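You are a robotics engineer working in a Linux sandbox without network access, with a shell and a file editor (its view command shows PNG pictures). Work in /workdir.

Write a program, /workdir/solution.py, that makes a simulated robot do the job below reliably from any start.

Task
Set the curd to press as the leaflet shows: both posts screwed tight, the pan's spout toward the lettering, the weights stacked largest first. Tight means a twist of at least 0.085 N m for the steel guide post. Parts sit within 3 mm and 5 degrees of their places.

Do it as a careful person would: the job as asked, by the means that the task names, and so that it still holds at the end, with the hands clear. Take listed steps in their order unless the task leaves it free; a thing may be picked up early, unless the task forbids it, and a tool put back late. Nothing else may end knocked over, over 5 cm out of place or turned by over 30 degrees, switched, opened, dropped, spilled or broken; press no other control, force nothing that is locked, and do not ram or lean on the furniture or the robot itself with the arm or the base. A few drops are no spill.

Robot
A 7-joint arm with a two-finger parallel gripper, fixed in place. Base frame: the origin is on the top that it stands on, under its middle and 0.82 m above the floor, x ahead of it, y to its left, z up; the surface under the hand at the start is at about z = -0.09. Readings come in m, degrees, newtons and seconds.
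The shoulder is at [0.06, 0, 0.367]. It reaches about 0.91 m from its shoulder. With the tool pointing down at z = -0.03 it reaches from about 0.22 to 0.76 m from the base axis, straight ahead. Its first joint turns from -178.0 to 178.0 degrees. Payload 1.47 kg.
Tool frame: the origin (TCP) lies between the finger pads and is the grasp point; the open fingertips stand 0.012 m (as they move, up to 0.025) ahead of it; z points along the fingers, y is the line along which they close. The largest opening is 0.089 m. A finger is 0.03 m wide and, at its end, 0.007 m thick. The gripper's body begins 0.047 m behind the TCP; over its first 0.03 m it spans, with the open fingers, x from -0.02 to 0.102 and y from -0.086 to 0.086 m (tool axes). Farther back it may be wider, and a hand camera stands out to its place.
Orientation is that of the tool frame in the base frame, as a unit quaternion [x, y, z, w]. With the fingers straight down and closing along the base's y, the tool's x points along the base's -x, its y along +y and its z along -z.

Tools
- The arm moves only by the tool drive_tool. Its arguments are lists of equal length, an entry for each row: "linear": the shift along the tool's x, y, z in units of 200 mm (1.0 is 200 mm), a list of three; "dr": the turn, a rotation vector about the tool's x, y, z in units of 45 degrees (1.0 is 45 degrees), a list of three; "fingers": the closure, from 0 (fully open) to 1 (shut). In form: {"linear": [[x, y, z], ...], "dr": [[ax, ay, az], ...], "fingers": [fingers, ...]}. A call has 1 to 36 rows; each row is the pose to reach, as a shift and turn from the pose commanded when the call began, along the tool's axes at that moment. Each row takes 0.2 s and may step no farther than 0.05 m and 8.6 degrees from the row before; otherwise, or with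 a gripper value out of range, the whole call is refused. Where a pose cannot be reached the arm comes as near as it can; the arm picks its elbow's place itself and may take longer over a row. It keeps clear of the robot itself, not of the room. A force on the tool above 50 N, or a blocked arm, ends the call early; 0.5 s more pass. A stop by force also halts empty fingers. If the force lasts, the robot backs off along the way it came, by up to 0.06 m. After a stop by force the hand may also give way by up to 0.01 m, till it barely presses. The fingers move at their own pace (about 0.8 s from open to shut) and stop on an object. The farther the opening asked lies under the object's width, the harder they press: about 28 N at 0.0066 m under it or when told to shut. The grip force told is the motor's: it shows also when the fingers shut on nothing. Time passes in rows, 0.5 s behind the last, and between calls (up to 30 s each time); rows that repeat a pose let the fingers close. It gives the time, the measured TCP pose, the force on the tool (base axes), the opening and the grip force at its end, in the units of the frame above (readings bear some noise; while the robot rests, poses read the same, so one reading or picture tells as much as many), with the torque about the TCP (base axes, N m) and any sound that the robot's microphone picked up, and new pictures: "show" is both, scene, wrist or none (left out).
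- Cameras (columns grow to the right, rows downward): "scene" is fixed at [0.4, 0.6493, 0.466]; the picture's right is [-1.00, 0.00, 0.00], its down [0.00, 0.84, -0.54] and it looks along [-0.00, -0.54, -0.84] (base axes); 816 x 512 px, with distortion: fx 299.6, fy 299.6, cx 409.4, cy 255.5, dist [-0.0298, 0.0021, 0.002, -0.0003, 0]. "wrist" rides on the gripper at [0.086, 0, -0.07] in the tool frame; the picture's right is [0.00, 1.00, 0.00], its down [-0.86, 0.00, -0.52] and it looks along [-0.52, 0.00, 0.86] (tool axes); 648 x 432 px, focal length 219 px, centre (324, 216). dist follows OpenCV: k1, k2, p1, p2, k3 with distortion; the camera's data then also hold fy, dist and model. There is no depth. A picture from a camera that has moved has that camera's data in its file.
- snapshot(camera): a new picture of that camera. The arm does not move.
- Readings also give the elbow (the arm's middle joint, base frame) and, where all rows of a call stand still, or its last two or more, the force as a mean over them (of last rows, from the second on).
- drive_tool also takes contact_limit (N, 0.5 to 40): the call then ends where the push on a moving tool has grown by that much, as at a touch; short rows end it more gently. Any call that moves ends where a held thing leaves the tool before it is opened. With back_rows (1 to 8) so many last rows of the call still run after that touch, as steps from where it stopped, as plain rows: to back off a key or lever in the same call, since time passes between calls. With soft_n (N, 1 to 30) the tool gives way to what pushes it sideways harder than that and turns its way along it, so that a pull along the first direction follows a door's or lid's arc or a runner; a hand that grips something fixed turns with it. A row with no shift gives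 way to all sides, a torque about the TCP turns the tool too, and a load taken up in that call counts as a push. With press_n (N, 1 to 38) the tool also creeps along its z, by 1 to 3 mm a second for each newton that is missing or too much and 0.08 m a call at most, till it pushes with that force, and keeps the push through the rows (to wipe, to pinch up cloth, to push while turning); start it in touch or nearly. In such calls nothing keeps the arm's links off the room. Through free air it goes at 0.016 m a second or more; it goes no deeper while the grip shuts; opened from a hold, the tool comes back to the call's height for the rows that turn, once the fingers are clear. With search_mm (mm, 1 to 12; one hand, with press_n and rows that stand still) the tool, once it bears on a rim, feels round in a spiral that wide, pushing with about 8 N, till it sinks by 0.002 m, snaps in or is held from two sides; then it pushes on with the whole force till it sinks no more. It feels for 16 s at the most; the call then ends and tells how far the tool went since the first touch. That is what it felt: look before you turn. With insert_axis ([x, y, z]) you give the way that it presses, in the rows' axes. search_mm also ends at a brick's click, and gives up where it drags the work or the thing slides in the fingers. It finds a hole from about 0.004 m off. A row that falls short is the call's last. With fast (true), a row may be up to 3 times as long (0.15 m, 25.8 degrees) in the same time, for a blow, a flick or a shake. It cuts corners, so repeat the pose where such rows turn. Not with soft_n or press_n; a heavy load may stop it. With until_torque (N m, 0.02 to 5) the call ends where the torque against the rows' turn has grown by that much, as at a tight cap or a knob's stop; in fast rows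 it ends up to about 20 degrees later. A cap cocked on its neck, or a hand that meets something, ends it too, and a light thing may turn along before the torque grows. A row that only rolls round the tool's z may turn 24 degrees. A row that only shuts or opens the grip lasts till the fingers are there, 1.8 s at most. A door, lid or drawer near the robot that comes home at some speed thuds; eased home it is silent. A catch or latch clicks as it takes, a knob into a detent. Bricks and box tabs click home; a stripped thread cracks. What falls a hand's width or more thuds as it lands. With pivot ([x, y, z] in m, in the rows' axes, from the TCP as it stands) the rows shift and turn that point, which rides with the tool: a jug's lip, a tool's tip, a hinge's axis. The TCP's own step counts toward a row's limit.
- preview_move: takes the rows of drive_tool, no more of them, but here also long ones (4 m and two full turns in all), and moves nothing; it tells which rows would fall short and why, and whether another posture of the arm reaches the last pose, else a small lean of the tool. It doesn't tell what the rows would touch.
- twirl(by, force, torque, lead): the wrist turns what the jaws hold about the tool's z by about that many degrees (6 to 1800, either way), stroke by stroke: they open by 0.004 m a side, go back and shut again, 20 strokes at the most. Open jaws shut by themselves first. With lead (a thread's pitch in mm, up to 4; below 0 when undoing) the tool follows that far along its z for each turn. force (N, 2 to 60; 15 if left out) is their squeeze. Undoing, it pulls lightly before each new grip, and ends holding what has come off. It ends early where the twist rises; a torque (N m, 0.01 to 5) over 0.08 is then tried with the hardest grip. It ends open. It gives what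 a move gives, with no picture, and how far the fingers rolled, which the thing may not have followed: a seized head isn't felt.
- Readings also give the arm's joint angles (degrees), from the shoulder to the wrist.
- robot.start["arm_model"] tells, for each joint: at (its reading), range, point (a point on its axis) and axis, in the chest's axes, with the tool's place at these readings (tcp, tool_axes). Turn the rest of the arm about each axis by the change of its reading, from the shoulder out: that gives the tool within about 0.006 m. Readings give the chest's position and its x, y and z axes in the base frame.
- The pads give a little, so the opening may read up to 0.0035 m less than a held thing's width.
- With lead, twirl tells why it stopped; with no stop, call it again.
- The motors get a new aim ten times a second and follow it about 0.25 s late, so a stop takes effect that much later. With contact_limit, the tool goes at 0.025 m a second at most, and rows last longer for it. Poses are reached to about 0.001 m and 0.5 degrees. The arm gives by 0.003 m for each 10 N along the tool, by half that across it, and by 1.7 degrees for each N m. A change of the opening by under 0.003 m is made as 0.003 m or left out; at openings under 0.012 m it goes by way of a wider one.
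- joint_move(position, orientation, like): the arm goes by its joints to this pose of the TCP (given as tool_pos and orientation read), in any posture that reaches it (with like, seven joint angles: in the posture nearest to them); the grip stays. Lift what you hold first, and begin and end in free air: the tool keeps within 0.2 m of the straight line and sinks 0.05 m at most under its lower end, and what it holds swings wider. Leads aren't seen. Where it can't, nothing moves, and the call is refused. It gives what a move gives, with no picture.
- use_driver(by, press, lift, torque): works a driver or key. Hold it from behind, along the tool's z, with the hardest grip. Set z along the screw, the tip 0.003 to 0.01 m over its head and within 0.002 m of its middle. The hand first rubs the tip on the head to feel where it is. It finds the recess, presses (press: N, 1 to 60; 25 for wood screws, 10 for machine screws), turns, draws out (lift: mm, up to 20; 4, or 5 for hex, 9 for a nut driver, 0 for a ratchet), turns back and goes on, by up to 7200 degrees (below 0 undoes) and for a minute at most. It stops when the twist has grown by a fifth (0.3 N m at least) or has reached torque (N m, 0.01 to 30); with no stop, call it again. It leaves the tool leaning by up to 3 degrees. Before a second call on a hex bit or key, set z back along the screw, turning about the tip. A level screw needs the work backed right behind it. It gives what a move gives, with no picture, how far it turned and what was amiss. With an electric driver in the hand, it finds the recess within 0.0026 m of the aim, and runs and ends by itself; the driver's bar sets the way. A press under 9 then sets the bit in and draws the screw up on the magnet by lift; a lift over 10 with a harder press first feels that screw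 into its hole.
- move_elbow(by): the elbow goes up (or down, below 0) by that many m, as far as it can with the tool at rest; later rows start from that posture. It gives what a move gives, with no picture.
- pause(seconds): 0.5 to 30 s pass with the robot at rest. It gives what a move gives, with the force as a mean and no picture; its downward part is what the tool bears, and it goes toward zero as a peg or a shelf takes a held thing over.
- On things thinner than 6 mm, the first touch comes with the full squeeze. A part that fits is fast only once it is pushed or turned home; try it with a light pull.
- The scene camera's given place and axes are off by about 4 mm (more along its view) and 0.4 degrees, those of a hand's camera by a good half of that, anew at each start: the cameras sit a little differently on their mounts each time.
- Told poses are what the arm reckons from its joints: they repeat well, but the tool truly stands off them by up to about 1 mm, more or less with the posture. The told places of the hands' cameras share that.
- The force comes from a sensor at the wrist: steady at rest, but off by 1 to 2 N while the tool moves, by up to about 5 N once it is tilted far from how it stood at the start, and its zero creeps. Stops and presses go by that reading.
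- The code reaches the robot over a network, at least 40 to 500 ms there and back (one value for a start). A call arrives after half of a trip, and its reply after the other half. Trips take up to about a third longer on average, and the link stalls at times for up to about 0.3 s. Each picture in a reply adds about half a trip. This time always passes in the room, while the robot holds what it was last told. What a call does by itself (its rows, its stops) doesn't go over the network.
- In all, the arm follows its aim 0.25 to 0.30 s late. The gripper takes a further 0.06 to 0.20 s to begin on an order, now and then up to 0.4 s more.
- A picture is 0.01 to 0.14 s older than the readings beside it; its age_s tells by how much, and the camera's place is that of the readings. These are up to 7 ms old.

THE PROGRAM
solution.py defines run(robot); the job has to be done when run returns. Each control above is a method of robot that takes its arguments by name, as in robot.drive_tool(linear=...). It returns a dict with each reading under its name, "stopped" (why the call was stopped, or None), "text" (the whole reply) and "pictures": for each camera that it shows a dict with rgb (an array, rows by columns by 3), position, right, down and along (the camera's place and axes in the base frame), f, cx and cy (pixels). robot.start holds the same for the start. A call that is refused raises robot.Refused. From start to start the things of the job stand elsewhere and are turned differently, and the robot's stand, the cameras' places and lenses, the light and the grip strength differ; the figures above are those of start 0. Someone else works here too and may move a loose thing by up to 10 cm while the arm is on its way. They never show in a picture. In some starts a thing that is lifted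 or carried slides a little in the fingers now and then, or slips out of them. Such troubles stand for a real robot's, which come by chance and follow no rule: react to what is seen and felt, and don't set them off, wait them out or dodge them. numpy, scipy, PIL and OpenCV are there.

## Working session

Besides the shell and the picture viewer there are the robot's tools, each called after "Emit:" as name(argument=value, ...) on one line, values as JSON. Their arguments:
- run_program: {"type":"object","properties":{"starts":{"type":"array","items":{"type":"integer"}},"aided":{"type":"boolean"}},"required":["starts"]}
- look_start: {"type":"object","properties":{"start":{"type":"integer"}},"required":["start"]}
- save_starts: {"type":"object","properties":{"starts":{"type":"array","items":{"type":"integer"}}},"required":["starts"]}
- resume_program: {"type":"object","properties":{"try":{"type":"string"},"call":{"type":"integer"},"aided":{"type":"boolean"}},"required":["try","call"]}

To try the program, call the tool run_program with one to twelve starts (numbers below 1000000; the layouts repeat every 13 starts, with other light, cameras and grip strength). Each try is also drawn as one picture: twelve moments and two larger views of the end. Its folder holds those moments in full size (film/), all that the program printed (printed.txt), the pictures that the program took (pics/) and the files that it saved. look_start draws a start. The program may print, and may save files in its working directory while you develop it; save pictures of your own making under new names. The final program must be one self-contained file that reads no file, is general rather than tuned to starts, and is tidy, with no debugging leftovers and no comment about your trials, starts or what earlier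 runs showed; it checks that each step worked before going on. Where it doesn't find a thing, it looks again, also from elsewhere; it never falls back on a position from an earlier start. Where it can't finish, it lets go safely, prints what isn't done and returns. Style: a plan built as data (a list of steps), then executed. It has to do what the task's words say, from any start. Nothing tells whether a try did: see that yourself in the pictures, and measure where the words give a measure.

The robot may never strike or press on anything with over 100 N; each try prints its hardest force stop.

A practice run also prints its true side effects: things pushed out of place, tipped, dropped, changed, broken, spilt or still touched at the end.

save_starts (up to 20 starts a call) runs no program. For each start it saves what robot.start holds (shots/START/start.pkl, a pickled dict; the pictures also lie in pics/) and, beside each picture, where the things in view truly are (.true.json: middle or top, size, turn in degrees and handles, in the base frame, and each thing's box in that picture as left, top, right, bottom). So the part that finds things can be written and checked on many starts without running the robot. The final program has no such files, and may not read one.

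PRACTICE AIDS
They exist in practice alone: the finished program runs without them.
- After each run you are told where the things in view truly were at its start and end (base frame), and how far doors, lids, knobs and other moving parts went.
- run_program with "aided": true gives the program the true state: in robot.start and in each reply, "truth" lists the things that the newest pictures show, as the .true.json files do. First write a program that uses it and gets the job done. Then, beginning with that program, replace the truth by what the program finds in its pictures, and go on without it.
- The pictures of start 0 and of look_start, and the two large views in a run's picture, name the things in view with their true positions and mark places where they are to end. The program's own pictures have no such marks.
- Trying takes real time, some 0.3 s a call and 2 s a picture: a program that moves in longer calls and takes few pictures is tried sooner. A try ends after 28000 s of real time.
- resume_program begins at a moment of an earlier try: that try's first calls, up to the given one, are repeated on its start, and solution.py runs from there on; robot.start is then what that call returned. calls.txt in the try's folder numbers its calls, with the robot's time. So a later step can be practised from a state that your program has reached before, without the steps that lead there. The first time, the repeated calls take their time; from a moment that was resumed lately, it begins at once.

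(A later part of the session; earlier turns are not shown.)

```bash
cd /workdir && cat src/70_job.py
```

```text
# ---------------------------------------------------------------- the job

@dataclass(frozen=True)
class Step:
    """An action on a part, after which its foot is at x and z on the base, in millimetres.

    It slides down by entry before it sits, centred on the part that is named as its guide.
    """
    action: str
    part: str
    x: float
    z: float
    entry: float = 0
    guide: str = None

    @property
    def lift(self):
        return (self.entry + 30) * MM


PLAN = [
    Step("place", "first post", x=STUDS[0], z=32, entry=7),
    Step("tighten", "first post", x=STUDS[0], z=27),
    Step("place", "second post", x=STUDS[1], z=32, entry=7),
    Step("tighten", "second post", x=STUDS[1], z=27),
    Step("place", "pan", x=0, z=20.3, entry=4.5),
    Step("place", "curd", x=0, z=30.1, entry=3.5),
    Step("place", "hoop", x=0, z=25.2, entry=46, guide="curd"),
    Step("place", "follower", x=0, z=69.3, entry=25.5, guide="hoop"),
    Step("place", "bar", x=0, z=125.6, entry=61),
    Step("place", "large weight", x=0, z=141.5, entry=85, guide="bar"),
    Step("place", "medium weight", x=0, z=169.1, entry=57.5, guide="bar"),
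    Step("place", "small weight", x=0, z=192.4, entry=34, guide="bar"),
]

TRIES = 10
HOVER = 35 * MM
TIGHT, PITCH, THREAD = 0.14, 1.25, 1100  # N m; mm; degrees that a post turns at the least before it is down
TILTS = np.array([0, 5, 10, 16, 22, 28, 36, 45, 54, 68, 90]) * DEG
NUDGES = np.array([(0, 0, 0)] * 3 + [(1.2, 0, 0), (-0.6, 1, 0), (-0.6, -1, 0)]) * MM


class Job:
    def __init__(self, robot):
        self.bench = Bench(robot.start)
        self.hand = Hand(robot, self.bench)
        self.arm, self.things, self.base = self.hand.arm, self.bench.things, self.bench.base
        self.done, self.tries = set(), Counter()

    # ------------------------------------------------------------ finding

    def views_from(self, poses):
        views = []
        for pose in poses:
            try:
                self.hand.travel(pose)
                views.append(self.hand.look())
            except Trouble:
                continue
        return views

    def overview(self, bearing, turns):
        """Views of the near and the far part of the table, from above the leaflets."""
        return self.views_from(
            Pose(self.arm.at_polar(bearing + turn_ * DEG, distance, self.bench.level + 0.33),
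                 pointing_down(bearing + turn_ * DEG, tilt * DEG))
            for k, turn_ in enumerate(turns) for distance, tilt in [(0.38, 5), (0.58, 28)][::1 if k % 2 else -1])

    def close_view(self, target, yaw, tilt):
        """A view of target from as near as there is room for, if any."""
        R, skin, obstacles = pointing_down(yaw, tilt), self.hand.skin(self.hand.width), self.bench.obstacles()
        poses = [Pose(target - R @ (CAMERA + distance * SIGHT), R) for distance in (0.19, 0.22, 0.25, 0.29, 0.34)]
        return self.views_from([p for p in poses if self.hand.cost(p, skin, obstacles, 0.02) < np.inf][:1])

    def find_base(self):
        hand, bench = self.hand, self.bench
        hand.rise(0.1)
        hand.call("move_elbow", by=0.2)
        bearing, z, views = self.arm.polar(hand.pose.p)[0], hand.pose.p[2], []
        centre = self.arm.at_polar(bearing, 0.4, z)
        for turns in ((0, -25, 25), (55, 85), (-55, -85)):
            views += self.views_from(Pose(self.arm.at_polar(bearing + a * DEG, 0.5, z), pointing_down(bearing + a * DEG, 20 * DEG))
                                     for a in turns)
            if len(views) < 2:
                continue
            level, bench.table = find_table(views, centre, z - 0.25)
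            scan = Scan(views, Grid(centre, 0.7, 4 * MM), level, bench.table)
            poses = [fit(views, BASE, pose, spread(10, 10, 0.1, 5), (6, 4, 3, 2, 2)) for pose in scan.candidates(BASE, 4)]
            merit, pose = max(((bench.merit(self.base, pose, views), pose) for pose in poses), key=mark, default=(0, None))
            if merit > 0.45:
                self.base.pose, bench.level = pose, pose.p[2]
                return
        raise Trouble("the base was not found")

    def calibrate(self, views):
        """Correct the camera's mount and the table's height on the base."""
        pose = fit(views, BASE, self.base.pose, spread(10, 10, 0.05, 5), (8, 6, 4, 3, 3, 2, 2, 2),
                   self.bench.solids(self.base), self.bench.mount)
        self.base.pose, self.bench.level = upright(pose.p, pose.yaw), pose.p[2]

    def find_things(self):
        bench, views = self.bench, []
        bearing, centre = self.arm.polar(self.base.pose.p)[0], self.base.pose.p
        posts, leaflets = bench.all_of(POST), bench.all_of(LEAFLET)
        missing = [t for t in self.things.values() if t not in posts + leaflets + [self.base]]
        for turns in ((-35, 0, 35), (70, 18, -18, -70)):
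            views += self.overview(bearing, turns)
            self.calibrate(views)
            for leaflet in leaflets:
                leaflet.pose = None
            unseen = bench.search(leaflets, views, centre, 0.75, 0.34)
            missing = bench.search(missing, views, centre, 0.6)
            if all(thing.shape is COASTER for thing in missing) and unseen != leaflets:
                break
        if any(thing.shape is not COASTER for thing in missing):
            raise Trouble("not found: " + ", ".join(thing.name for thing in missing))
        for post, hole in zip(posts, bench.rack_holes()):
            post.pose = hole
        known = bench.solids(*leaflets)
        bench.relief = Relief(views, Grid(centre, 0.7, 6 * MM), bench.level, bench.table, known)
        return views

    def study_base(self, views):
        """Measure the base from all round, and turn its frame so that the lettering faces its -y."""
        sides = {}
        for side in (-1, 1):
            outward = self.base.pose.yaw + side * np.pi / 2
            sides[side] = []
            for aside, tilt in ((-35, -15), (35, -15), (-50, 0), (50, 0), (0, 0), (-65, -15), (65, -15)):
                if len(sides[side]) < 2:
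                    face = self.base.pose.place([0, side * 0.04, 0.02])
                    sides[side] += self.close_view(face, outward + aside * DEG, tilt * DEG)
        close = sides[-1] + sides[1] + self.close_view(self.base.pose.p, self.arm.polar(self.base.pose.p)[0], 25 * DEG)
        self.calibrate(close + views)
        marks = {side: [m for m in (lettering(v, self.base.pose, side) for v in sides[side]) if m is not None] for side in sides}
        marks = {side: np.mean(marks[side]) if marks[side] else 0.1 for side in sides}
        if abs(marks[1] - marks[-1]) < 0.04:
            raise Trouble("the lettering was not found")
        if marks[1] > marks[-1]:
            self.base.pose = upright(self.base.pose.p, self.base.pose.yaw + np.pi)

    def survey(self):
        self.find_base()
        views = self.find_things()
        self.study_base(views)
        parts = [thing for thing in self.things.values() if thing.grip]
        for part in parts:
            part.pose = fit(views, part.shape, part.pose, part.leeway, (3, 2, 2), self.bench.solids(part))
        self.bench.first_views = [view.without(s for part in parts for s in part.form.solids) for view in views]

    def sight(self, thing, views):
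        """Bring a loose part's pose up to date. Tells whether the views show it."""
        if thing.shape is not POST and not self.bench.search([thing], views, thing.pose.p, 0.17):
            return True
        merit, pose = self.bench.refine(thing, thing.pose, views, thing.leeway)
        if merit > FAINT:
            thing.pose = pose
        return merit > FAINT

    def find_again(self, thing, hints):
        """Look for a lost part, first about where it was lost and then all over the table."""
        bench, bearing, views = self.bench, self.arm.polar(thing.lost)[0], []
        self.hand.open(OPEN)
        for turns, half, least in (((-10, 10), 0.28, 0.38), ((32, -32), 0.6, 0.33), ((-65, 65), 0.8, 0.25)):
            views += self.overview(bearing, turns)
            if thing.shape is POST:
                bench.search([bench.rack], views, bench.rack.pose.p, 0.2)
                hints = hints[:1] + bench.rack_holes()
            merit, pose, leeway = bench.seek(thing, views, thing.lost, half, hints)
            if merit > least:
                thing.pose, thing.leeway, thing.lost = pose, leeway, None
                return
        raise Trouble("it was not found again")

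    def find_press(self):
        """Look for the base about where it was."""
        bench, old = self.bench, self.base.pose
        views = self.overview(self.arm.polar(old.p)[0], (-15, 15))
        found = Scan(views, Grid(old.p, 0.2, self.base.cell), bench.level, bench.table).candidates(BASE, 4)
        if not bench.follow_press(views, [old] + [BASE.like(pose, old) for pose in found]):
            raise Trouble("the press was not found again")

    def regard(self):
        """Measure how the part sits in the fingers. Returns the view, if it shows the part."""
        hand, view = self.hand, self.hand.look()
        merit, hold = self.bench.in_fingers(hand.held, hand.hold, view, hand.width)
        if merit < 0.25:
            return None
        hand.hold = hold
        return view

    def seated(self, step, views):
        """Whether the views show the step's part in its place. If so, its seat is noted."""
        bench, thing = self.bench, self.things[step.part]
        press = bench.follow_press(views, [self.base.pose], thing.form.solids)
        if not press:
            return False
        others, place = bench.solids(thing), upright(np.array([step.x, 0, step.z]) * MM)
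        start = upright(np.r_[thing.pose.p[:2], press.p[2] + place.p[2]], thing.pose.yaw)
        pose = fit(views, thing.shape, start, spread(2, 0.5, 0.5, 2), (6, 4, 3, 2, 2), others)
        seat = press.inverse() @ pose
        if agreement(views, thing.shape.at(pose), bench.table, others)[0] < 0.35 \
                or not close(thing.shape.like(seat, place), place, 2.5, 3.5):
            return False
        thing.pose, thing.seat = pose, seat
        return True

    def check(self, step, views=()):
        """Whether the step's part is in its place; where the given views leave doubt, it is looked at from elsewhere."""
        middle = self.things[step.part].form.middle
        for aside in (0, -40, 40):
            views = views or self.close_view(middle, self.arm.polar(middle)[0] + aside * DEG, 0)
            if views and self.seated(step, views):
                return True
            views = ()
        return False

    # ------------------------------------------------------------ planning

    def goals(self, step):
        """The poses at which the step's part may be let go."""
        place = np.array([step.x, 0, step.z]) * MM
        if step.guide:
            guide = self.things[step.guide]
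            mouth = guide.seat.place([0, 0, (step.z + step.entry) * MM - guide.seat.p[2]])
            place[:2] = mouth[:2] * (0.6 if guide.grip.opening else 1)
        return self.things[step.part].shape.turns(self.base.pose @ upright(place))

    def free_spots(self, thing, rest):
        """Some spots of bare table with room for a part, well within reach; the roomy and near ones first."""
        bench, bearings = self.bench, self.arm.polar(self.base.pose.p)[0] + np.arange(-80, 81, 1.5) * DEG
        spots = np.array([self.arm.at_polar(bearing, distance, bench.level)
                          for distance in np.arange(0.27, 0.69, 0.01) for bearing in bearings])
        room = np.min([bench.relief.room(spots)] + [s.distance(spots) for s in bench.solids(thing) + STAND], axis=0)
        room -= thing.shape.at(rest).radius
        merit = np.minimum(room, 0.08 if thing.pose.fallen else 0.04) - 0.05 * np.linalg.norm(spots - thing.pose.p, axis=1)
        chosen = []
        for spot in spots[room > 0][np.argsort(-merit[room > 0])]:
            if len(chosen) < 7 and all(np.linalg.norm(spot - other) > 0.1 for other in chosen):
                chosen.append(spot)
        return chosen

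    def stagings(self, step):
        """Sets of poses on bare table from which the step's part can go on: upright, or else lying more handily.

        A fallen post is not stood up.
        """
        thing = self.things[step.part]
        for rest in thing.rests()[thing.shape is POST:] if thing.pose.fallen else thing.rests()[:1]:
            for spot in self.free_spots(thing, rest):
                standing = [upright(spot, yaw * DEG) for yaw in range(0, 360, 15)]
                if rest.fallen:
                    onward = (self.goals(step), step.lift) if thing.shape is POST else (standing, HOVER)
                    lying = [upright(spot, self.arm.polar(spot)[0] - yaw * DEG) @ rest for yaw in range(0, 181, 15)]
                    yield [turned for pose in lying if self.best_grasp(thing, pose, *onward)[0] < 30
                           for turned in thing.shape.turns(pose)]
                else:
                    yield standing

    def best_goal(self, thing, grasp, goals, lift, least, costs):
        """The cheapest goal for a part held by this grasp, after its cost. Costs keeps those of tool poses."""
        best = np.inf, None
        for goal in goals:
            tool = goal @ grasp
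            key = tuple(np.round(np.r_[tool.p, tool.R.ravel()], 3))
            if key not in costs:
                costs[key] = np.inf
                if tool.R[2, 2] < -0.3 and abs(tool.R[2, 1]) < 0.3 and self.arm.can_rise(tool, lift):
                    skin = self.hand.skin(thing.grip.parting - 2 * MM)
                    costs[key] = slant(tool) + self.hand.cost(tool, skin, self.bench.obstacles(thing), least)
            best = min(best, (costs[key], goal), key=mark)
        return best

    def best_grasp(self, thing, pose, goals, lift):
        """A tool pose in the part's frame that fits both at pose and at one of the goals, after its cost."""
        skin, obstacles = self.hand.skin(thing.grip.approach), self.bench.obstacles(thing) + thing.shape.at(pose).solids
        best, costs = (np.inf, None), {}
        grasps = [entry for tilt in np.r_[TILTS, -TILTS[1:]] for entry in thing.grip.grasps(tilt, pose, self.bench.level)]
        for cost, grasp in sorted(grasps, key=mark) if goals else ():
            tool = pose @ grasp
            if cost < best[0]:
                cost += self.hand.cost(tool, skin, obstacles, 1 * MM)
            if cost < best[0] and self.arm.can_rise(tool, 0.05):
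                cost += self.best_goal(thing, grasp, goals, lift, 1.5 * MM, costs)[0]
                best = min(best, (cost, grasp), key=mark)
        return best

    def choose_grasp(self, step):
        """A grasp that fits one of the step's goals or else a staging. A fallen part is taken by its handier end."""
        thing = self.things[step.part]
        ends = [thing.pose] + [thing.pose @ thing.shape.end_for_end] * (thing.reversible and thing.pose.fallen)
        direct = [(self.goals(step), step.lift)] * thing.ready
        for goals, lift in chain(direct, zip(self.stagings(step), repeat(HOVER))):
            found = [(*self.best_grasp(thing, pose, goals, lift), pose) for pose in ends]
            _, grasp, thing.pose = min(found, key=mark)
            if grasp:
                return grasp
        thing.lost = thing.pose.p
        raise Trouble("there is no way to grasp it")

    # ------------------------------------------------------------ handling

    def reach_for(self, thing, grasp):
        """Bring the open fingers round a part by eye. Tells whether it stayed where it was."""
        hand, planned = self.hand, thing.pose
        hand.open(thing.grip.approach)
        hand.travel(hand.raised(planned @ grasp, (planned @ grasp).p[2] + 0.09))
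        for above in (0.04, 0):
            if not self.sight(thing, [hand.look()]):
                thing.lost = thing.pose.p
                raise Trouble("it is not where it was")
            thing.pose = thing.shape.like(thing.pose, planned)
            if not close(thing.pose, planned, 12, 10):
                return False
            if not hand.slide((thing.pose @ grasp).shifted(above * UP), step=4 * MM, contact_limit=5):
                raise hand.shun(thing.pose @ grasp, "the fingers did not get round it")
        return True

    def take(self, step):
        """Pick the step's part up. Tells whether it hangs as it was taken.

        A fallen part may swing down in the fingers, so it is lifted by stages till it is still.
        """
        hand, thing = self.hand, self.things[step.part]
        for _ in range(4):
            grasp = self.choose_grasp(step)
            if self.reach_for(thing, grasp):
                break
        else:
            raise Trouble("it does not stay put")
        hand.jaws(thing.grip.opening * MM)
        if hand.empty or abs(hand.width / MM - thing.grip.shut) > min(4, 0.7 * thing.grip.shut):
            hand.jaws(thing.grip.approach)
            raise hand.shun(hand.pose, "the fingers did not close on it")
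        hand.held, hand.hold = thing, grasp.inverse()
        for _ in range(5 if thing.pose.fallen else 1):
            hold, start = hand.hold, hand.aim
            loose = thing.pose.fallen or self.bench.stands(thing)
            hand.rise(0.045 if loose else max(step.lift - 0.02, 0.045), step=5 * MM, contact_limit=12)
            if "force" in hand.stopped:
                hand.slide(start, step=3 * MM)
                hand.release()
                raise Trouble("it does not come up")
            if self.regard() and close(hand.hold, hold, 6, 5):
                return True
        return False

    def carry(self, goals, lift):
        """Take the held part to lift over the best of the goals. Returns that goal; None if none fits the way it is held."""
        hand = self.hand
        for _ in range(4):
            hold = hand.hold
            _, goal = self.best_goal(hand.held, hold.inverse(), goals, lift, 0.5 * MM, {})
            if not goal:
                return None
            for stop in hand.stops((goal @ hold.inverse()).shifted(lift * UP)):
                hand.go(stop)
                self.regard()
                if not close(hand.hold, hold, 4, 3):
                    break
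            else:
                return goal
        raise Trouble("it keeps sliding in the fingers")

    def align(self, place, offset):
        """Steer the held part by eye to an offset from a place on the base. Returns that place; None if the part slid."""
        hand, hold = self.hand, self.hand.hold
        for _ in range(4):
            view = self.regard()
            if not view or not close(hand.hold, hold, 4, 3):
                return None
            press = self.bench.follow_press([view], [self.base.pose], hand.held.shape.at(view.tool @ hand.hold).solids)
            if not press:
                self.find_press()
                return None
            over = (press @ place @ hand.hold.inverse()).shifted(offset)
            settled = close(over, hand.pose, 3, 2)
            hand.slide(over, step=4 * MM, contact_limit=5)
            if settled:
                return press @ place
        return None

    def lower(self, z, slack):
        """Lower the held part till it bears. Tells whether its foot is then near height z; if not, it is lifted again."""
        hand = self.hand

        def above():
            return (hand.pose @ hand.hold).p[2] - z

        start, near = above(), slack + 1.5 * MM
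        for _ in range(5):
            before = above()
            for level, step in ((max(start - 0.009, near), 1.2 * MM), (near, 4 * MM), (-near - MM, 0.7 * MM)):
                if above() > level + MM and not hand.rise(level - above(), step=step, contact_limit=3):
                    break
            if above() < slack or above() > before - MM:
                break
        if -slack - MM < above() < slack:
            return True
        hand.rise(start + 0.004 - above(), step=5 * MM, contact_limit=12)
        return False

    def insert(self, step):
        """Bring the held part over its place by eye, then lower it by feel. Tells whether it went in.

        A post that had fallen and will not go on its stud is taken to be the wrong way up.
        """
        for nudge in NUDGES:
            goal = self.carry(self.goals(step), step.lift)
            if not goal:
                return False
            goal = self.align(self.base.pose.inverse() @ goal, nudge + (step.entry + 4) * MM * UP)
            if goal and self.lower(goal.p[2], 2.5 * MM):
                return True
        if self.hand.held.shape is POST and self.hand.held.pose.fallen:
            self.hand.hold = self.hand.hold @ POST.end_for_end
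        return False

    def put_down(self, step, places=()):
        """Set the held part at one of the places, or else on bare table."""
        hand, thing = self.hand, self.hand.held
        goal = next(filter(None, (self.carry(goals, HOVER) for goals in chain([places], self.stagings(step)))), None)
        if not goal:
            raise Trouble("it cannot be put down")
        if not self.lower(goal.p[2], 20 * MM):
            raise Trouble("it does not come to rest")
        thing.pose, thing.leeway = goal, ON_TABLE
        hand.release()
        hand.rise(0.05)

    def withdraw(self, thing):
        """Lift the open fingers off a part. Returns the view from there."""
        self.hand.rise(max(thing.form.edges[:, 2].max() + 0.05 - self.hand.pose.p[2], 0.04))
        return [self.hand.look()]

    # ------------------------------------------------------------ the actions; each tells whether its step is done

    def place(self, step):
        hand, thing = self.hand, self.things[step.part]
        if thing.lost is not None:
            goal = self.goals(step)[0]
            self.find_again(thing, [goal])
            if close(thing.shape.like(thing.pose, goal), goal, 5, 8) and self.check(step):
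                return True
        if not hand.held and not self.take(step) and self.bench.stands(thing):
            self.put_down(step, [thing.pose])
            return False
        if not (thing.ready and self.insert(step)):
            self.put_down(step)
            return False
        thing.pose = hand.pose @ hand.hold
        hand.release()
        if not self.check(step, self.withdraw(thing)):
            thing.lost = thing.pose.p
            raise Trouble("it does not sit right")
        return True

    def screw(self):
        """Turn what the fingers are round till it is tight. Where it binds early, it is backed off once and run in anew."""
        hand, rolled, backed = self.hand, 0, False
        for _ in range(5):
            hand.call("twirl", by=1800, force=15, torque=TIGHT, lead=PITCH)
            rolled += hand.reading["fingers rolled"]
            slip = re.search(r"too hard.* about ([\d.]+) N m", hand.stopped)
            if "torque asked for" in hand.stopped or slip and float(slip[1]) >= 0.1:
                if rolled > THREAD or backed:
                    return True
                backed = True
                hand.call("twirl", by=-200, force=30, lead=-PITCH)
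        return False

    def tighten(self, step):
        hand, post = self.hand, self.things[step.part]
        axis = upright(np.r_[post.pose.place(0.15 * UP)[:2], post.pose.p[2]])
        skin, obstacles = hand.skin(post.grip.parting), self.bench.obstacles(post)
        tool = min((axis @ grasp for _, grasp in post.grip.grasps(0, axis, self.bench.level)),
                   key=lambda pose: hand.cost(pose, skin, obstacles, 1 * MM))
        hand.open(post.grip.parting)
        hand.travel(tool.shifted(0.05 * UP))
        if not hand.slide(tool, step=4 * MM, contact_limit=5):
            raise Trouble("the fingers did not get round it")
        tight = self.screw()
        hand.jaws(post.grip.parting)
        post.seat = upright(np.r_[post.seat.p[:2], step.z * MM])
        if not self.check(step, self.withdraw(post)):
            if not tight:
                post.seat, post.lost = None, post.pose.p
            raise Trouble("it does not stand on its stud")
        return tight

    # ------------------------------------------------------------ working through the plan

    @property
    def left(self):
        return [step for step in PLAN if step not in self.done or not self.things[step.part].seat]

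    def attempt(self, step):
        self.tries[step] += 1
        try:
            if getattr(self, step.action)(step):
                self.done.add(step)
        except Trouble as trouble:
            print(f"{step.action} {step.part}: {trouble}")
            self.back_off()

    def back_off(self):
        with suppress(Trouble):
            self.hand.rise(0.05, step=5 * MM, contact_limit=12)

    def let_go(self):
        """Leave what is held on the table or, failing that, on what lies below it."""
        hand = self.hand
        for _ in range(2):
            with suppress(Trouble):
                if hand.held:
                    self.put_down(self.left[0])
        with suppress(Trouble):
            if hand.held:
                hand.rise(self.bench.level - hand.pose.p[2], step=3 * MM, contact_limit=3)
                hand.release()
        self.back_off()


def run(robot):
    job = Job(robot)
    try:
        job.survey()
    except Trouble as trouble:
        print(f"survey: {trouble}")
    else:
        while job.left and job.tries[job.left[0]] < TRIES:
            job.attempt(job.left[0])
    job.let_go()
    if job.left:
        print("Not done: " + ", ".join(f"{step.action} {step.part}" for step in job.left))
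```

```bash
cd /workdir && cat src/60_hand.py src/30_arm.py
```

```text
# ---------------------------------------------------------------- moving

def plumb(a, b):
    """Whether one pose lies straight over the other, turned alike."""
    return np.hypot(*(a.p - b.p)[:2]) < 3 * MM and np.linalg.norm(turn_of(a.R.T @ b.R)) < 2 * DEG


class Hand:
    """Moves the tool clear of what the bench is known to hold, and takes pictures."""

    def __init__(self, robot, bench):
        self.robot, self.bench, self.arm = robot, bench, Arm(robot.start)
        self.reading = robot.start
        self.aim = self.pose
        self.asked = OPEN
        self.held, self.hold = None, None
        self.shunned = []

    @property
    def pose(self):
        return Pose(np.array(self.reading["tool_pos"]), Rotation.from_quat(self.reading["orientation"]).as_matrix())

    @property
    def width(self):
        return self.reading["width"]

    @property
    def stopped(self):
        return self.reading["stopped"] or ""

    @property
    def empty(self):
        return self.width < 1 * MM or self.reading["grasp_force"] < 0.6

    def call(self, control, aim=None, **arguments):
        """Run a control of the robot. Tells whether the tool stands at aim afterwards."""
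        try:
            self.reading = getattr(self.robot, control)(**arguments)
            if "left the tool" in self.stopped:
                self.reading = self.robot.pause(seconds=1)
        except self.robot.Refused as refusal:
            raise Trouble(f"{control} was refused: {refusal}") from None
        arrived = bool(aim) and not self.stopped and close(aim, self.pose, 4, 2)
        self.aim = aim if arrived else self.pose
        if self.held and self.empty:
            self.held.lost = (self.pose @ self.hold).p
            self.release()
            raise Trouble("it slipped out of the fingers")
        return arrived

    def rows(self, poses, **options):
        steps = [self.aim.inverse() @ pose for pose in poses]
        return self.call("drive_tool", poses[-1], linear=[(s.p / 0.2).tolist() for s in steps],
                         dr=[(turn_of(s.R) / (45 * DEG)).tolist() for s in steps],
                         fingers=[float(np.clip(1 - self.asked / OPEN, 0, 1))] * len(steps), show="none", **options)

    def slide(self, goal, step=15 * MM, **options):
        """A straight move. Tells whether it got there."""
        shift, twist = goal.p - self.aim.p, turn_of(goal.R @ self.aim.R.T)
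        count = int(min(35, max(np.linalg.norm(shift) / step, np.linalg.norm(twist) / (4 * DEG))) + 1)
        shares = (np.arange(count) + 1) / count
        return self.rows([Pose(self.aim.p + k * shift, turn(k * twist) @ self.aim.R) for k in shares], **options)

    def rise(self, by, **options):
        return self.slide(self.aim.shifted(by * UP), **options)

    def jaws(self, width):
        self.asked = float(np.clip(width, 0, OPEN))
        self.rows([self.aim] * 3)

    def open(self, width):
        """Set the empty fingers to an opening, first rising till there is room for it."""
        points, solids = self.pose.place(self.skin(width)), self.bench.solids()
        cramped = (any(s.distance(points + by * UP).min() < 4 * MM for s in solids) for by in np.arange(12) * 0.02)
        by = 0.02 * sum(takewhile(bool, cramped))
        if by and width > self.width:
            self.rise(by)
        self.jaws(width)

    def release(self):
        thing, self.held = self.held, None
        self.jaws(thing.grip.parting)

    def look(self):
        picture = self.robot.snapshot(camera="wrist")["pictures"]["wrist"]
        return View(picture, self.pose, self.width, self.bench.mount)

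    def skin(self, width, load=()):
        """Points over the hand and its load, in the tool's frame."""
        return np.vstack([s.skin(8 * MM) for s in finger_solids(width) + HAND_BODY + list(load)])

    def gaps(self, q, skin, obstacles):
        """The distance of hand and arm from each obstacle, and from the robot's stand."""
        points = self.arm.forward(q)[0].place(skin)
        balls, radii = self.arm.links(q)
        middle = (points.min(0) + points.max(0)) / 2
        extent = np.linalg.norm(points - middle, axis=1).max()
        gaps = []
        for solid, first in [(s, 0) for s in obstacles] + [(s, -12) for s in STAND]:
            gap = (solid.distance(balls[first:]) - radii[first:]).min()
            near = solid.distance(middle) < extent + 0.03
            gaps.append(min(gap, solid.distance(points).min()) if near else gap)
        return np.array(gaps)

    def cost(self, pose, skin, obstacles, least):
        """How cramped a tool pose is; infinite where it is out of reach or too near a known thing."""
        q = self.arm.posture(pose)
        if q is None:
            return np.inf
        gaps = self.gaps(q, skin, obstacles)
        if gaps[1:].min() < least:
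            return np.inf
        crowding = np.clip(1 - gaps / 0.025, 0, 2) ** 2
        failures = sum(close(pose, Pose(np.r_[bad.p[:2], pose.p[2]], bad.R), 30, 25) for bad in self.shunned)
        strain = q ** 2 @ (0, 0, 3, 0, 1, 0, 0.1) + max(q[3] / DEG - 166, 0) / 2
        return 4 * crowding[2:].sum() + crowding[0] + strain + 10 * failures

    def shun(self, pose, why):
        """Note that a tool pose gave trouble, so that another is chosen the next time."""
        self.shunned.append(pose)
        return Trouble(why)

    def raised(self, pose, level):
        """A pose within reach over the given one, at this level; the pose itself if there is none."""
        bearing, distance = self.arm.polar(pose.p)
        for out, R in ((distance, pose.R), (np.clip(distance, 0.27, 0.66), pose.R),
                       (np.clip(distance, 0.27, 0.66), pointing_down(pose.yaw))):
            via = Pose(self.arm.at_polar(bearing, out, level), R)
            if level > pose.p[2] + 2 * MM and self.arm.posture(via) is not None:
                return via
        return pose

    def route(self, goal, margin):
        """Poses to pass on the lowest way to goal that keeps the margin, or None."""
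        start, end = (self.pose, np.radians(self.reading["joint angles"])), (goal, self.arm.posture(goal))
        if end[1] is None:
            return None
        skin = self.skin(self.width, self.held.shape.at(self.hold).solids if self.held else ())
        obstacles, marks = self.bench.obstacles(self.held), np.array([np.zeros(3), CAMERA])
        ends = [(pose.place(marks), self.gaps(q, skin, obstacles) - 3 * MM) for pose, q in (start, end)]

        def free(q):
            """Right over an end, the hand may come as near to things as it does there."""
            here = self.arm.forward(q)[0].place(marks)
            needed = [gaps + 0.3 * np.hypot(*(here - there).T[:2]).max() for there, gaps in ends]
            return np.all(self.gaps(q, skin, obstacles) > np.minimum(np.minimum(*needed), margin))

        def clear(first, second):
            (a, qa), (b, qb) = first, second
            if plumb(a, b):
                way = [self.arm.posture(Pose(p, b.R)) for p in np.linspace(a.p, b.p, 2 + int(abs(a.p[2] - b.p[2]) / 0.03))]
                return all(q is not None and free(q) for q in way[1:])
            way = np.linspace(qa, qb, 2 + int(np.abs((qb - qa) * (1, 1, 1, 1, 0.5, 0.5, 0.4)).max() / (2 * DEG)))
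            tcp = np.array([self.arm.forward(q)[0].p for q in way])
            return tcp[:, 2].min() > min(a.p[2], b.p[2]) - 0.04 and all(map(free, way[1:])) \
                and np.linalg.norm(tcp - np.linspace(a.p, b.p, len(tcp)), axis=1).max() < 0.17

        if clear(start, end):
            return [goal]
        for level in np.arange(min(self.pose.p[2], goal.p[2]) + 0.025, self.bench.level + 0.52, 0.025):
            up, over = [[(top, self.arm.posture(top))] if top is not pose else []
                        for pose in (start[0], goal) for top in [self.raised(pose, level)]]
            halfway = self.raised(self.arm.forward((([start] + up)[-1][1] + (over + [end])[0][1]) / 2)[0], level)
            for between in ([], [(halfway, self.arm.posture(halfway))]):
                stops = [start] + up + between + over + [end]
                if all(q is not None for _, q in stops) and all(map(clear, stops, stops[1:])):
                    return [pose for pose, _ in stops[1:]]
        return None

    def swing(self, goal):
        """Go to goal by the joints, with the elbow on top."""
        return self.call("joint_move", goal, position=goal.p.tolist(),
                         orientation=Rotation.from_matrix(goal.R).as_quat().tolist(),
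                         like=np.degrees(self.arm.posture(goal)).tolist())

    def stops(self, goal):
        for margin in (0.035, 0.02, 0.008):
            stops = self.route(goal, margin)
            if stops:
                return stops
        raise self.shun(goal, "there is no clear way")

    def go(self, stop):
        """One leg of a route; short legs and those straight down stop at a touch. It is resumed if nothing stopped it."""
        for _ in range(3):
            if plumb(self.aim, stop) and stop.p[2] > self.aim.p[2]:
                arrived = self.slide(stop)
            elif plumb(self.aim, stop) or close(self.aim, stop, 40, 15):
                arrived = self.slide(stop, step=5 * MM, contact_limit=6)
            else:
                arrived = self.swing(stop)
            if arrived:
                return
            if self.stopped or np.linalg.norm(self.reading["force"]) > 6:
                break
        raise self.shun(stop, "a move ended early")

    def travel(self, goal):
        for stop in self.stops(goal):
            self.go(stop)


# ---------------------------------------------------------------- the robot's body

OPEN = 0.0889
CAMERA, SIGHT = np.array([0.086, 0.0, -0.07]), np.array([-0.516, 0.0, 0.857])
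STAND = [block((-140, 140), (-220, 220), (0, 100)), rod(65, (100, 400), x=60)]


def fingertip(width):
    """How far the fingertips stand ahead of the TCP at this opening."""
    return np.sqrt(0.055 ** 2 - (width / 2 - 0.009) ** 2) - 0.030


def finger_solids(width):
    gap, tip = width / 2 / MM, fingertip(width) / MM
    return [solid for side in (-1, 1) for solid in (
        block((-15, 15), (side * gap, side * (gap + 8)), (tip - 22, tip)),
        block((-16, 16), (side * gap, side * (gap + 16)), (tip - 42, tip - 22)),
        block((-17, 17), (side * (gap + 4), side * (gap + 34)), (tip - 58, tip - 42)),
        block((-19, 19), (side * 20, side * max(gap + 42, 66)), (-95, tip - 58)))]


HAND_BODY = [block((-21, 21), (-50, 50), (-70, -47)), block((-30, 30), (-50, 50), (-100, -70)),
             block((-38, 38), (-50, 50), (-170, -100)), block((72, 110), (-16, 16), (-100, -58)),
             block((35, 75), (-8, 8), (-135, -90)), block((-62, -30), (-20, 20), (-130, -88))]


class Arm:
    """Kinematics of the arm, with the elbow kept on top."""

    def __init__(self, start):
        model = start["arm_model"]
        chest = Pose(np.array(start["chest position"]), np.array(start["chest axes"]).T)
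        self.zero, self.range = np.radians(model["at"]), np.radians(model["range"])
        self.points = chest.place(model["point"])
        self.axes = unit(np.array(model["axis"])) @ chest.R.T
        tool_axes = Rotation.from_matrix(np.array(model["tool_axes"]).T).as_matrix()
        self.tool = chest @ Pose(np.array(model["tcp"]), tool_axes)
        self.shoulder = self.points[0]

    def polar(self, p):
        """Bearing and distance of a place, seen from above the shoulder."""
        x, y = (p - self.shoulder)[:2]
        return np.arctan2(y, x), np.hypot(x, y)

    def at_polar(self, bearing, distance, z):
        return np.r_[self.shoulder[:2], z] + distance * heading(bearing)

    def forward(self, q):
        R, t = np.eye(3), np.zeros(3)
        points, axes = np.empty((7, 3)), np.empty((7, 3))
        for i in range(7):
            points[i], axes[i] = R @ self.points[i] + t, R @ self.axes[i]
            R = R @ turn(self.axes[i] * (q[i] - self.zero[i]))
            t = points[i] - R @ self.points[i]
        return Pose(t, R) @ self.tool, points, axes

    def posture(self, pose):
        """Joint angles for a tool pose, with arm and forearm rolled least; None where it is out of easy reach."""
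        bearing, distance = self.polar(pose.p)
        q = np.array([bearing, 2.2 * distance - 0.4, 0, 3.5 - 3.2 * distance, 0, 0.6, 0])
        q[6] = wrap(self.forward(q)[0].yaw - pose.yaw)
        rolls, ease = np.array([0, 0, 1, 0, 1, 0, 0]), np.array([10, 10, 1, 10, 1, 10, 10])
        for _ in range(30):
            tool, points, axes = self.forward(q)
            error = np.r_[pose.p - tool.p, 0.3 * cv2.Rodrigues(pose.R @ tool.R.T)[0].ravel()]
            J = np.vstack([np.cross(axes, tool.p - points).T, 0.3 * axes.T])
            back = -0.7 * rolls * q
            step = back + ease * (J.T @ np.linalg.solve((J * ease) @ J.T + 1e-5 * np.eye(6), error - J @ back))
            if np.linalg.norm(error) < 0.3 * MM and np.abs(step).max() < DEG:
                q[6] = wrap(q[6])
                inside = np.all(np.abs(q - self.range.mean(1)) < np.ptp(self.range, axis=1) / 2 - 4 * DEG)
                return q if inside and q[3] > 33 * DEG and np.abs(rolls * q).max() < 75 * DEG else None
            q += step * min(1, 0.4 / np.abs(step).max())
            q[3] = max(q[3], 28 * DEG)
        return None

    def can_rise(self, pose, by):
        """Whether the tool can go straight up from a pose, with little roll of arm and forearm."""
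        low, high = self.posture(pose), self.posture(pose.shifted(by * UP))
        return low is not None and high is not None and np.abs(high - low)[[2, 4]].max() < 25 * DEG

    def links(self, q):
        """Centres and radii of balls that cover the upper arm, the forearm and the wrist."""
        _, points, axes = self.forward(q)
        forearm, wrist, flange = points[4] - 0.26 * axes[4], points[4], points[6]
        side, motor = wrist - 0.055 * axes[5], flange - 0.09 * axes[6]
        links = [(points[1], points[2], 0.06), (points[2], points[3], 0.06), (points[3], forearm, 0.055),
                 (forearm, wrist, 0.055), (side - 0.09 * axes[4], side, 0.045),
                 (wrist, motor, 0.055), (motor, flange, 0.045)]
        return np.vstack([np.linspace(a, b, 6) for a, b, _ in links]), np.repeat([radius for *_, radius in links], 6)
```

```bash
cd /workdir && cat src/50_bench.py; cat src/10_geometry.py
```

```text
# ---------------------------------------------------------------- the things and where they are

def spread(level, up, lean, yaw):
    """How far a thing may be off, in millimetres and degrees."""
    return np.r_[np.array([level, level, up]) * MM, np.array([lean, lean, yaw]) * DEG]


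ON_TABLE, PROPPED, ANYHOW = spread(10, 0.7, 0.1, 5), spread(10, 5, 3, 5), spread(10, 5, 6, 6)
# In the fingers: along the pads, across them and up, then about these three.
HELD = np.array([1.5 * MM, 0.6 * MM, 0.7 * MM, 0.4 * DEG, 1.2 * DEG, 1.5 * DEG])
SLID = np.array([2.5 * MM, 0.6 * MM, 11 * MM, 0.6 * DEG, 11 * DEG, 4 * DEG])
SWUNG = SLID * (1, 1, 1, 1, 3, 1)
# The merit that it takes to find a thing, and to confirm it where it is known to be.
SEEN, FAINT = 0.42, 0.28


def slant(tool):
    """The cost of not pointing straight down."""
    return tool.lean / (10 * DEG) + (tool.lean / (45 * DEG)) ** 2


@dataclass
class Grip:
    """How a part is taken, in millimetres in its own frame.

    The fingers close on it at height or, if it has fallen over, at one of the spare heights. Their tips pass that point by depth, but
    stay above lowest. A soft part is held at a set opening.
    """
    width: float
    height: float
    depth: float
    lowest: float = 3.0
    spare: tuple = ()
    opening: float = 0.0
    places: tuple = tuple((0, 0, yaw, 0.0) for yaw in range(0, 360, 15))

    @property
    def approach(self):
        return min(OPEN, (self.width + 21) * MM)

    @property
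    def parting(self):
        return (self.width + 12) * MM

    @property
    def shut(self):
        return self.opening or self.width

    def grasps(self, tilt, pose, level):
        """Tool poses in the frame of a part at pose, at this tilt to it and clear of what it rests on, after their costs.

        At the slant that reaches farthest, the fingers may also stop short of the middle.
        """
        for rank, height in enumerate(pose.fallen and self.spare or [self.height]):
            depth = min(self.depth, (height - self.lowest - 15 * abs(np.sin(tilt))) / np.cos(tilt)) * MM
            for x, y, yaw, cost in self.places if depth > -4 * MM else ():
                tool = pose @ Pose(np.array([x, y, height]) * MM, pointing_down(yaw * DEG, tilt))
                sideways, across, down = -tool.R[2]
                if down > 0.55 and abs(across) < 0.25:
                    below = tool.p[2] - level
                    below = min(below, max(self.width / 2, 10) * MM) if pose.fallen else below
                    back = fingertip(self.width * MM) - min(depth, (below - 2.2 * MM - 15 * MM * abs(sideways)) / down)
                    cost += 2 * rank + 15 * abs(across) + slant(tool)
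                    for short in (0, 9, 18) if 40 * DEG < tool.lean < 50 * DEG else (0,):
                        drawn = tool.shifted(-short * MM * tool.R[:, 2] * (1, 1, 0))
                        yield cost + short, pose.inverse() @ drawn @ Pose(-back * UP)


def pan_walls():
    """Places on the pan's walls, clear of its corners and its spout."""
    return tuple((*(turn(wall * DEG * UP) @ (along, 46.6, 0))[:2], wall + flip, abs(along) / 10)
                 for wall in (0, 90, 180, 270) for flip in (0, 180)
                 for along in ((-27, 27) if wall == 180 else (-26, -13, 0, 13, 26)))


@dataclass(eq=False)
class Thing:
    """Its pose is None till it is found. Its seat is its pose on the base, once it is set.

    Toppled is the angle by which it lies when it has fallen over, and flank its colour then, if that differs.
    A reversible part serves either way up. Lost is where it left the fingers.
    """
    name: str
    shape: Shape
    grip: Grip = None
    cell: float = 2 * MM
    toppled: float = None
    flank: tuple = None
    reversible: bool = False
    leeway: np.ndarray = field(default_factory=ON_TABLE.copy)
    pose: Pose = None
    seat: Pose = None
    lost: np.ndarray = None

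    @property
    def form(self):
        return self.shape.at(self.pose)

    @property
    def ready(self):
        """Whether it can go to its place without being stood up first."""
        return self.shape is POST or not self.pose.fallen

    def looks(self, pose):
        """Its shape at a pose. Lying on its side, it has its spots along the top of its solids."""
        form = self.shape.at(pose)
        if pose.fallen:
            shares = np.linspace(-0.8, 0.8, 9)[:, None]
            spine = np.vstack([s.pose.place(shares * s.half * np.eye(3)[2 * s.round])
                               for s in form.solids[:2 if self.flank else 1]]) + 0.1 * UP
            for _ in range(4):
                spine -= np.min([s.distance(spine) for s in form.solids], axis=0)[:, None] * UP
            form.spots = np.c_[spine, np.tile(self.flank or form.spots[0, 3:], (len(spine), 1))]
        return form

    def rests(self):
        """The ways it may come to rest, as poses over a level surface's origin."""
        rests = [Pose(np.zeros(3))]
        if self.toppled:
            lying = self.shape.at(Pose(np.zeros(3), turn([self.toppled * DEG, 0, 0])))
            rests.append(Pose(-np.r_[lying.middle[:2], lying.edges[:, 2].min()], turn([self.toppled * DEG, 0, 0])))
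        return rests


def make_things():
    across_bar = tuple((0, 0, yaw, abs(np.cos(yaw * DEG))) for yaw in range(0, 360, 15))
    things = [Thing("base", BASE, cell=3 * MM), Thing("rack", RACK, cell=3 * MM), Thing("curd stand", COASTER),
              Thing("pan", PAN, Grip(2.7, 15, 7, lowest=6.5, places=pan_walls()), cell=3 * MM),
              Thing("curd", CURD, Grip(51, 26, 14, lowest=9, opening=45), toppled=90, reversible=True, leeway=spread(10, 2, 4, 1)),
              Thing("hoop", HOOP, Grip(61, 57, 13, spare=(57, 40)), toppled=90, reversible=True),
              Thing("follower", FOLLOWER, Grip(26, 43, 13, lowest=14), toppled=106.5, flank=BEECH),
              Thing("bar", BAR, Grip(12, 80, 15, lowest=18, spare=(50, 70, 88), places=across_bar), cell=3 * MM, toppled=101),
              Thing("large weight", LARGE, Grip(58, 24, 4.5), toppled=90, reversible=True),
              Thing("medium weight", MEDIUM, Grip(50, 15, 8), toppled=90, reversible=True),
              Thing("small weight", SMALL, Grip(42, 14, 8), toppled=90, reversible=True)]
    things += [Thing(name, POST, Grip(16, 134, 17, spare=(88, 68, 108, 48, 138, 22)), toppled=90, leeway=spread(3, 0.2, 0.5, 1))
               for name in ("first post", "second post")]
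    things += [Thing(name, LEAFLET, cell=5 * MM, leeway=spread(10, 2, 1, 5)) for name in ("leaflet", "other leaflet")]
    return {thing.name: thing for thing in things}


class Bench:
    """What is known of the table and the things on it."""

    def __init__(self, start):
        picture = start["pictures"]["wrist"]
        self.mount = Pose((np.array(picture["position"]) - start["tool_pos"]) @ camera_axes(picture))
        self.level, self.table, self.relief = start["tool_pos"][2] - 0.24, None, None
        self.things, self.first_views = make_things(), []
        self.base, self.rack = self.things["base"], self.things["rack"]

    def all_of(self, form):
        return [thing for thing in self.things.values() if thing.shape is form]

    def rack_holes(self):
        return [upright(self.rack.pose.place([x * MM, 0, 8 * MM])) for x in RACK_HOLES]

    def stands(self, thing):
        """Whether a part is upright and down on the table, its stand or its rack."""
        return thing.pose.lean < 8 * DEG and thing.pose.p[2] < self.level + 15 * MM

    def solids(self, *but):
        there = [t for t in self.things.values() if t.pose and t.lost is None and t not in but]
        return [solid.at(t.pose) for t in there for solid in t.shape.solids]

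    def obstacles(self, *but):
        """The clutter first, which is only roughly known, then the table and the things."""
        table = Solid(Pose((self.level - 1) * UP), np.array([3.0, 3.0, 1.0]))
        return [self.relief or table, table] + self.solids(*but)

    def merit(self, thing, pose, views):
        """From 0 to 1: how well the views bear out that the thing is at pose."""
        edges, colour = agreement(views, thing.looks(pose), self.table, self.solids(thing))
        return edges * np.sqrt(colour)

    def refine(self, thing, pose, views, leeway):
        """The best supported pose near the given one, after its merit."""
        frame = Pose(pose.place(thing.shape.middle))
        inside = frame.inverse() @ pose
        form, others = thing.shape.at(inside), self.solids(thing)

        def judge(fitted):
            return self.merit(thing, fitted @ inside, views)

        frame = fit(views, form, frame, leeway, (8, 6, 4, 3, 2, 2), others)
        best = judge(frame), frame
        if 0.22 < best[0] < 0.55:
            near = np.minimum(leeway, 1.5 * thing.cell / np.repeat([1, form.radius], 3))
            tries = (24, 12, 6) if leeway is ANYHOW else (8,)
            best = max(best, explore(views, form, frame, leeway if leeway is ANYHOW else near, judge, tries, others), key=mark)
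        return best[0], best[1] @ inside

    def taken(self, thing, pose):
        """Whether a pose sinks into the table or clashes with a thing that the part does not fit into."""
        form = thing.shape.at(pose)
        points = np.vstack([s.skin(0.03) for s in form.solids] + [s.pose.p for s in form.solids])
        nested = {POST: [self.rack], RACK: self.all_of(POST)}.get(thing.shape, [])
        foot = form.edges[:, 2].min() - self.level
        if foot > 15 * MM and not pose.fallen:
            nested += [t for t in self.things.values() if t is self.base or t.seat and t.shape is not thing.shape]
        return foot < -5 * MM or any(
            other.distance(points).min() < -5 * MM or any(s.distance(other.pose.p) < -5 * MM for s in form.solids)
            for other in self.solids(thing, *nested))

    def search(self, things, views, centre, half, least=SEEN):
        """Look for things that stand on the table about centre, the best supported first. Returns those not found."""
        scans, fits, found = {}, {}, []
        for thing in things:
            if thing.cell not in scans:
                scans[thing.cell] = Scan(views, Grid(centre, half, thing.cell), self.level, self.table)
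            if thing.shape not in fits:
                starts = scans[thing.cell].candidates(thing.shape, 25 if thing.shape is LEAFLET else 4)
                fits[thing.shape] = [self.refine(thing, pose, views, thing.leeway) for pose in starts + [thing.pose] if pose]
            found += [(merit, thing, pose) for merit, pose in fits[thing.shape]]
        missing = list(things)
        for merit, thing, pose in sorted(found, key=mark, reverse=True):
            if thing in missing and merit > least and not self.taken(thing, pose):
                thing.pose = pose
                missing.remove(thing)
        return missing

    def seek(self, thing, views, centre, half, hints):
        """Look for a part that may have fallen over, or onto something. Returns its merit, pose and leeway.

        What the first views already showed at a place does not count.
        """
        views = [view.without(s for t in self.all_of(LEAFLET) if t.pose for s in t.form.solids) for view in views]
        grid, starts = Grid(centre, half, max(thing.cell, half / 200)), [(pose, ON_TABLE) for pose in [thing.pose] + hints]
        for height in np.array([0, 12, 24, 34]) * MM:
            scan = Scan(views, grid, self.level + height, self.table)
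            for rest in thing.rests():
                poses = scan.candidates(thing.looks(rest).from_above() if rest.fallen else thing.shape, 3 if height else 8)
                starts += [(pose @ rest, PROPPED if height else ON_TABLE) for pose in poses]

        def tried(start, leeway):
            merit, pose = self.refine(thing, start, views, leeway)
            old = 1 if self.taken(thing, pose) else max(0, self.merit(thing, pose, self.first_views))
            return merit - old - 0.06 * (leeway is not ON_TABLE), pose, leeway

        found = sorted((tried(*start) for start in starts), key=mark, reverse=True)
        if found[0][0] < 0.6:
            found += [tried(pose, ANYHOW) for _, pose, _ in found[:4]]
        return max(found, key=mark)

    def in_fingers(self, thing, hold, view, width):
        """How well the view shows a held part, and its pose in the tool's frame."""
        across = view.tool.R[:, 1]
        along = unit(np.cross(across, UP))
        pads = Pose(view.tool.place((fingertip(width) - 0.01) * UP), np.c_[along, across, np.cross(along, across)])
        inside = pads.inverse() @ view.tool @ hold
        form = thing.shape.at(inside).squeezed(thing.grip.shut / thing.grip.width)

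        def judge(fitted):
            """A part slides or swings down in the fingers rather than up."""
            moved = pads.inverse() @ fitted
            swung_out = abs(moved.R[0] @ form.middle) - abs(form.middle[0])
            doubt = 0.02 * np.abs(np.r_[moved.p, turn_of(moved.R)] / SLID).sum() + 0.03 * max(moved.p[2] / MM, 0)
            doubt += np.clip(0.02 * swung_out / MM, 0, 0.1)
            return agreement([view], form.at(fitted), self.table)[0] - doubt

        fits = [(drop, fit([view], form, pads @ Pose(-drop * MM * UP), HELD, (6, 4, 3, 2, 2))) for drop in (0, 2.5, 5)]
        best = max(((judge(fitted) - 0.01 * drop, fitted) for drop, fitted in fits), key=mark)
        for leeway, enough in ((SLID, 0.7), (SWUNG, 0.45)):
            if best[0] < enough:
                slid = explore([view], form, pads @ Pose(-0.011 * UP), leeway, judge, (90, 30, 12))
                if slid[0] > best[0] + 0.08 and not close(slid[1], pads, 3, 3):
                    best = slid
        return best[0], view.tool.inverse() @ best[1] @ inside

    def press(self):
        """The base with all that is set on it, as one shape."""
        return sum((t.shape.at(t.seat) for t in self.things.values() if t.seat), BASE)

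    def follow_press(self, views, starts, hidden_by=()):
        """The base's pose as the views have it near one of the starts, or None. The parts on it follow."""
        shape = self.press()
        poses = [fit(views, shape, start, spread(3, 0.7, 0.1, 1), (8, 6, 4, 3, 2, 2), hidden_by) for start in starts]
        edges, pose = max(((agreement(views, form.at(p), self.table, [*shape.at(p).solids, *hidden_by])[0], p)
                           for p in poses for form in (shape, BASE)), key=mark)
        if edges < 0.5:
            return None
        self.base.pose = upright(np.r_[pose.p[:2], self.level], pose.yaw)
        for thing in self.things.values():
            if thing.seat:
                thing.pose = self.base.pose @ thing.seat
        return pose
import re
from collections import Counter
from contextlib import suppress
from copy import copy
from dataclasses import dataclass, field
from itertools import chain, repeat, takewhile

import cv2
import numpy as np
from scipy import ndimage
from scipy.spatial.transform import Rotation

MM = 0.001
DEG = np.pi / 180
UP = np.array([0.0, 0.0, 1.0])


class Trouble(Exception):
    """A step did not come off as meant."""


# ---------------------------------------------------------------- geometry

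def unit(v):
    return v / np.linalg.norm(v, axis=-1, keepdims=True)


def wrap(angle):
    return (angle + np.pi) % (2 * np.pi) - np.pi


def turn(vector):
    return cv2.Rodrigues(np.asarray(vector, float))[0]


def turn_of(matrix):
    return Rotation.from_matrix(matrix).as_rotvec()


def heading(yaw):
    return np.array([np.cos(yaw), np.sin(yaw), 0.0])


@dataclass
class Pose:
    """A frame: its origin p and its axes, the columns of R."""
    p: np.ndarray
    R: np.ndarray = field(default_factory=lambda: np.eye(3))

    def __matmul__(self, other):
        return Pose(self.place(other.p), self.R @ other.R)

    def place(self, local):
        return np.asarray(local) @ self.R.T + self.p

    def local(self, points):
        return (points - self.p) @ self.R

    def inverse(self):
        return Pose(-self.p @ self.R, self.R.T)

    def shifted(self, by):
        return Pose(self.p + by, self.R)

    def turned(self, vector, about):
        Q = turn(vector)
        return Pose(about + Q @ (self.p - about), Q @ self.R)

    @property
    def yaw(self):
        return np.arctan2(self.R[1, 0], self.R[0, 0])

    @property
    def lean(self):
        return np.arccos(min(1.0, abs(self.R[2, 2])))

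    @property
    def fallen(self):
        return bool(self.lean > 45 * DEG)


def close(a, b, distance, angle):
    """Whether two poses differ by less than so many millimetres and degrees."""
    return np.linalg.norm(a.p - b.p) < distance * MM and np.linalg.norm(turn_of(a.R.T @ b.R)) < angle * DEG


def upright(p, yaw=0.0):
    return Pose(np.array(p, float), turn(yaw * UP))


def pointing_down(yaw, tilt=0.0):
    """Tool axes with the camera toward yaw; a tilt swings the fingers that way."""
    return turn(yaw * UP) @ np.diag([1.0, -1.0, -1.0]) @ turn([0, tilt, 0])


@dataclass
class Solid:
    """A box, or a cylinder along z, about the origin of its pose."""
    pose: Pose
    half: np.ndarray
    round: bool = False

    def at(self, pose):
        return Solid(pose @ self.pose, self.half, self.round)

    def distance(self, points):
        local = self.pose.local(points)
        out = np.abs(local) - self.half
        if self.round:
            out[..., 0] = np.hypot(local[..., 0], local[..., 1]) - self.half[0]
            out = out[..., ::2]
        return np.linalg.norm(np.maximum(out, 0), axis=-1) + np.minimum(out.max(-1), 0)

    def hides(self, points, eye, slack=0.4 * MM):
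        """Which points lie behind the solid as seen from eye."""
        a, half = self.pose.local(points), self.half - slack
        d = self.pose.local(eye) - a + 1e-12
        ends = np.stack([(-half - a) / d, (half - a) / d])
        enter, leave = ends.min(0), ends.max(0)
        if self.round:
            dd, ad = (d[:, :2] ** 2).sum(1), (a[:, :2] * d[:, :2]).sum(1)
            root = np.sqrt(np.maximum(ad ** 2 - dd * ((a[:, :2] ** 2).sum(1) - half[0] ** 2), 0))
            enter[:, 0], leave[:, 0] = (-ad - root) / dd, (-ad + root) / dd
        return np.maximum(enter.max(1), 0) < np.minimum(leave.min(1), 1)

    def skin(self, pitch):
        """Points over the surface, about pitch apart."""
        spans = [np.linspace(-h, h, 2 + int(2 * h / pitch)) for h in self.half]
        if self.round:
            ring = np.linspace(0, 2 * np.pi, 8 + int(6 * self.half[0] / pitch), endpoint=False)
            grid = np.array([self.half[0] * heading(a) + z * UP for a in ring for z in spans[2]])
        else:
            grid = np.stack(np.meshgrid(*spans), -1).reshape(-1, 3)
            grid = grid[np.isclose(np.abs(grid), self.half).any(1)]
        return self.pose.place(grid)


def block(x, y, z):
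    """A box from three spans in millimetres."""
    spans = np.sort(np.array([x, y, z], float)) * MM
    return Solid(Pose(spans.mean(1)), np.ptp(spans, axis=1) / 2)


def rod(radius, z, x=0, y=0):
    """An upright cylinder, in millimetres."""
    return Solid(Pose(np.array([x, y, np.mean(z)]) * MM), np.array([radius, radius, np.ptp(z) / 2]) * MM, True)
```

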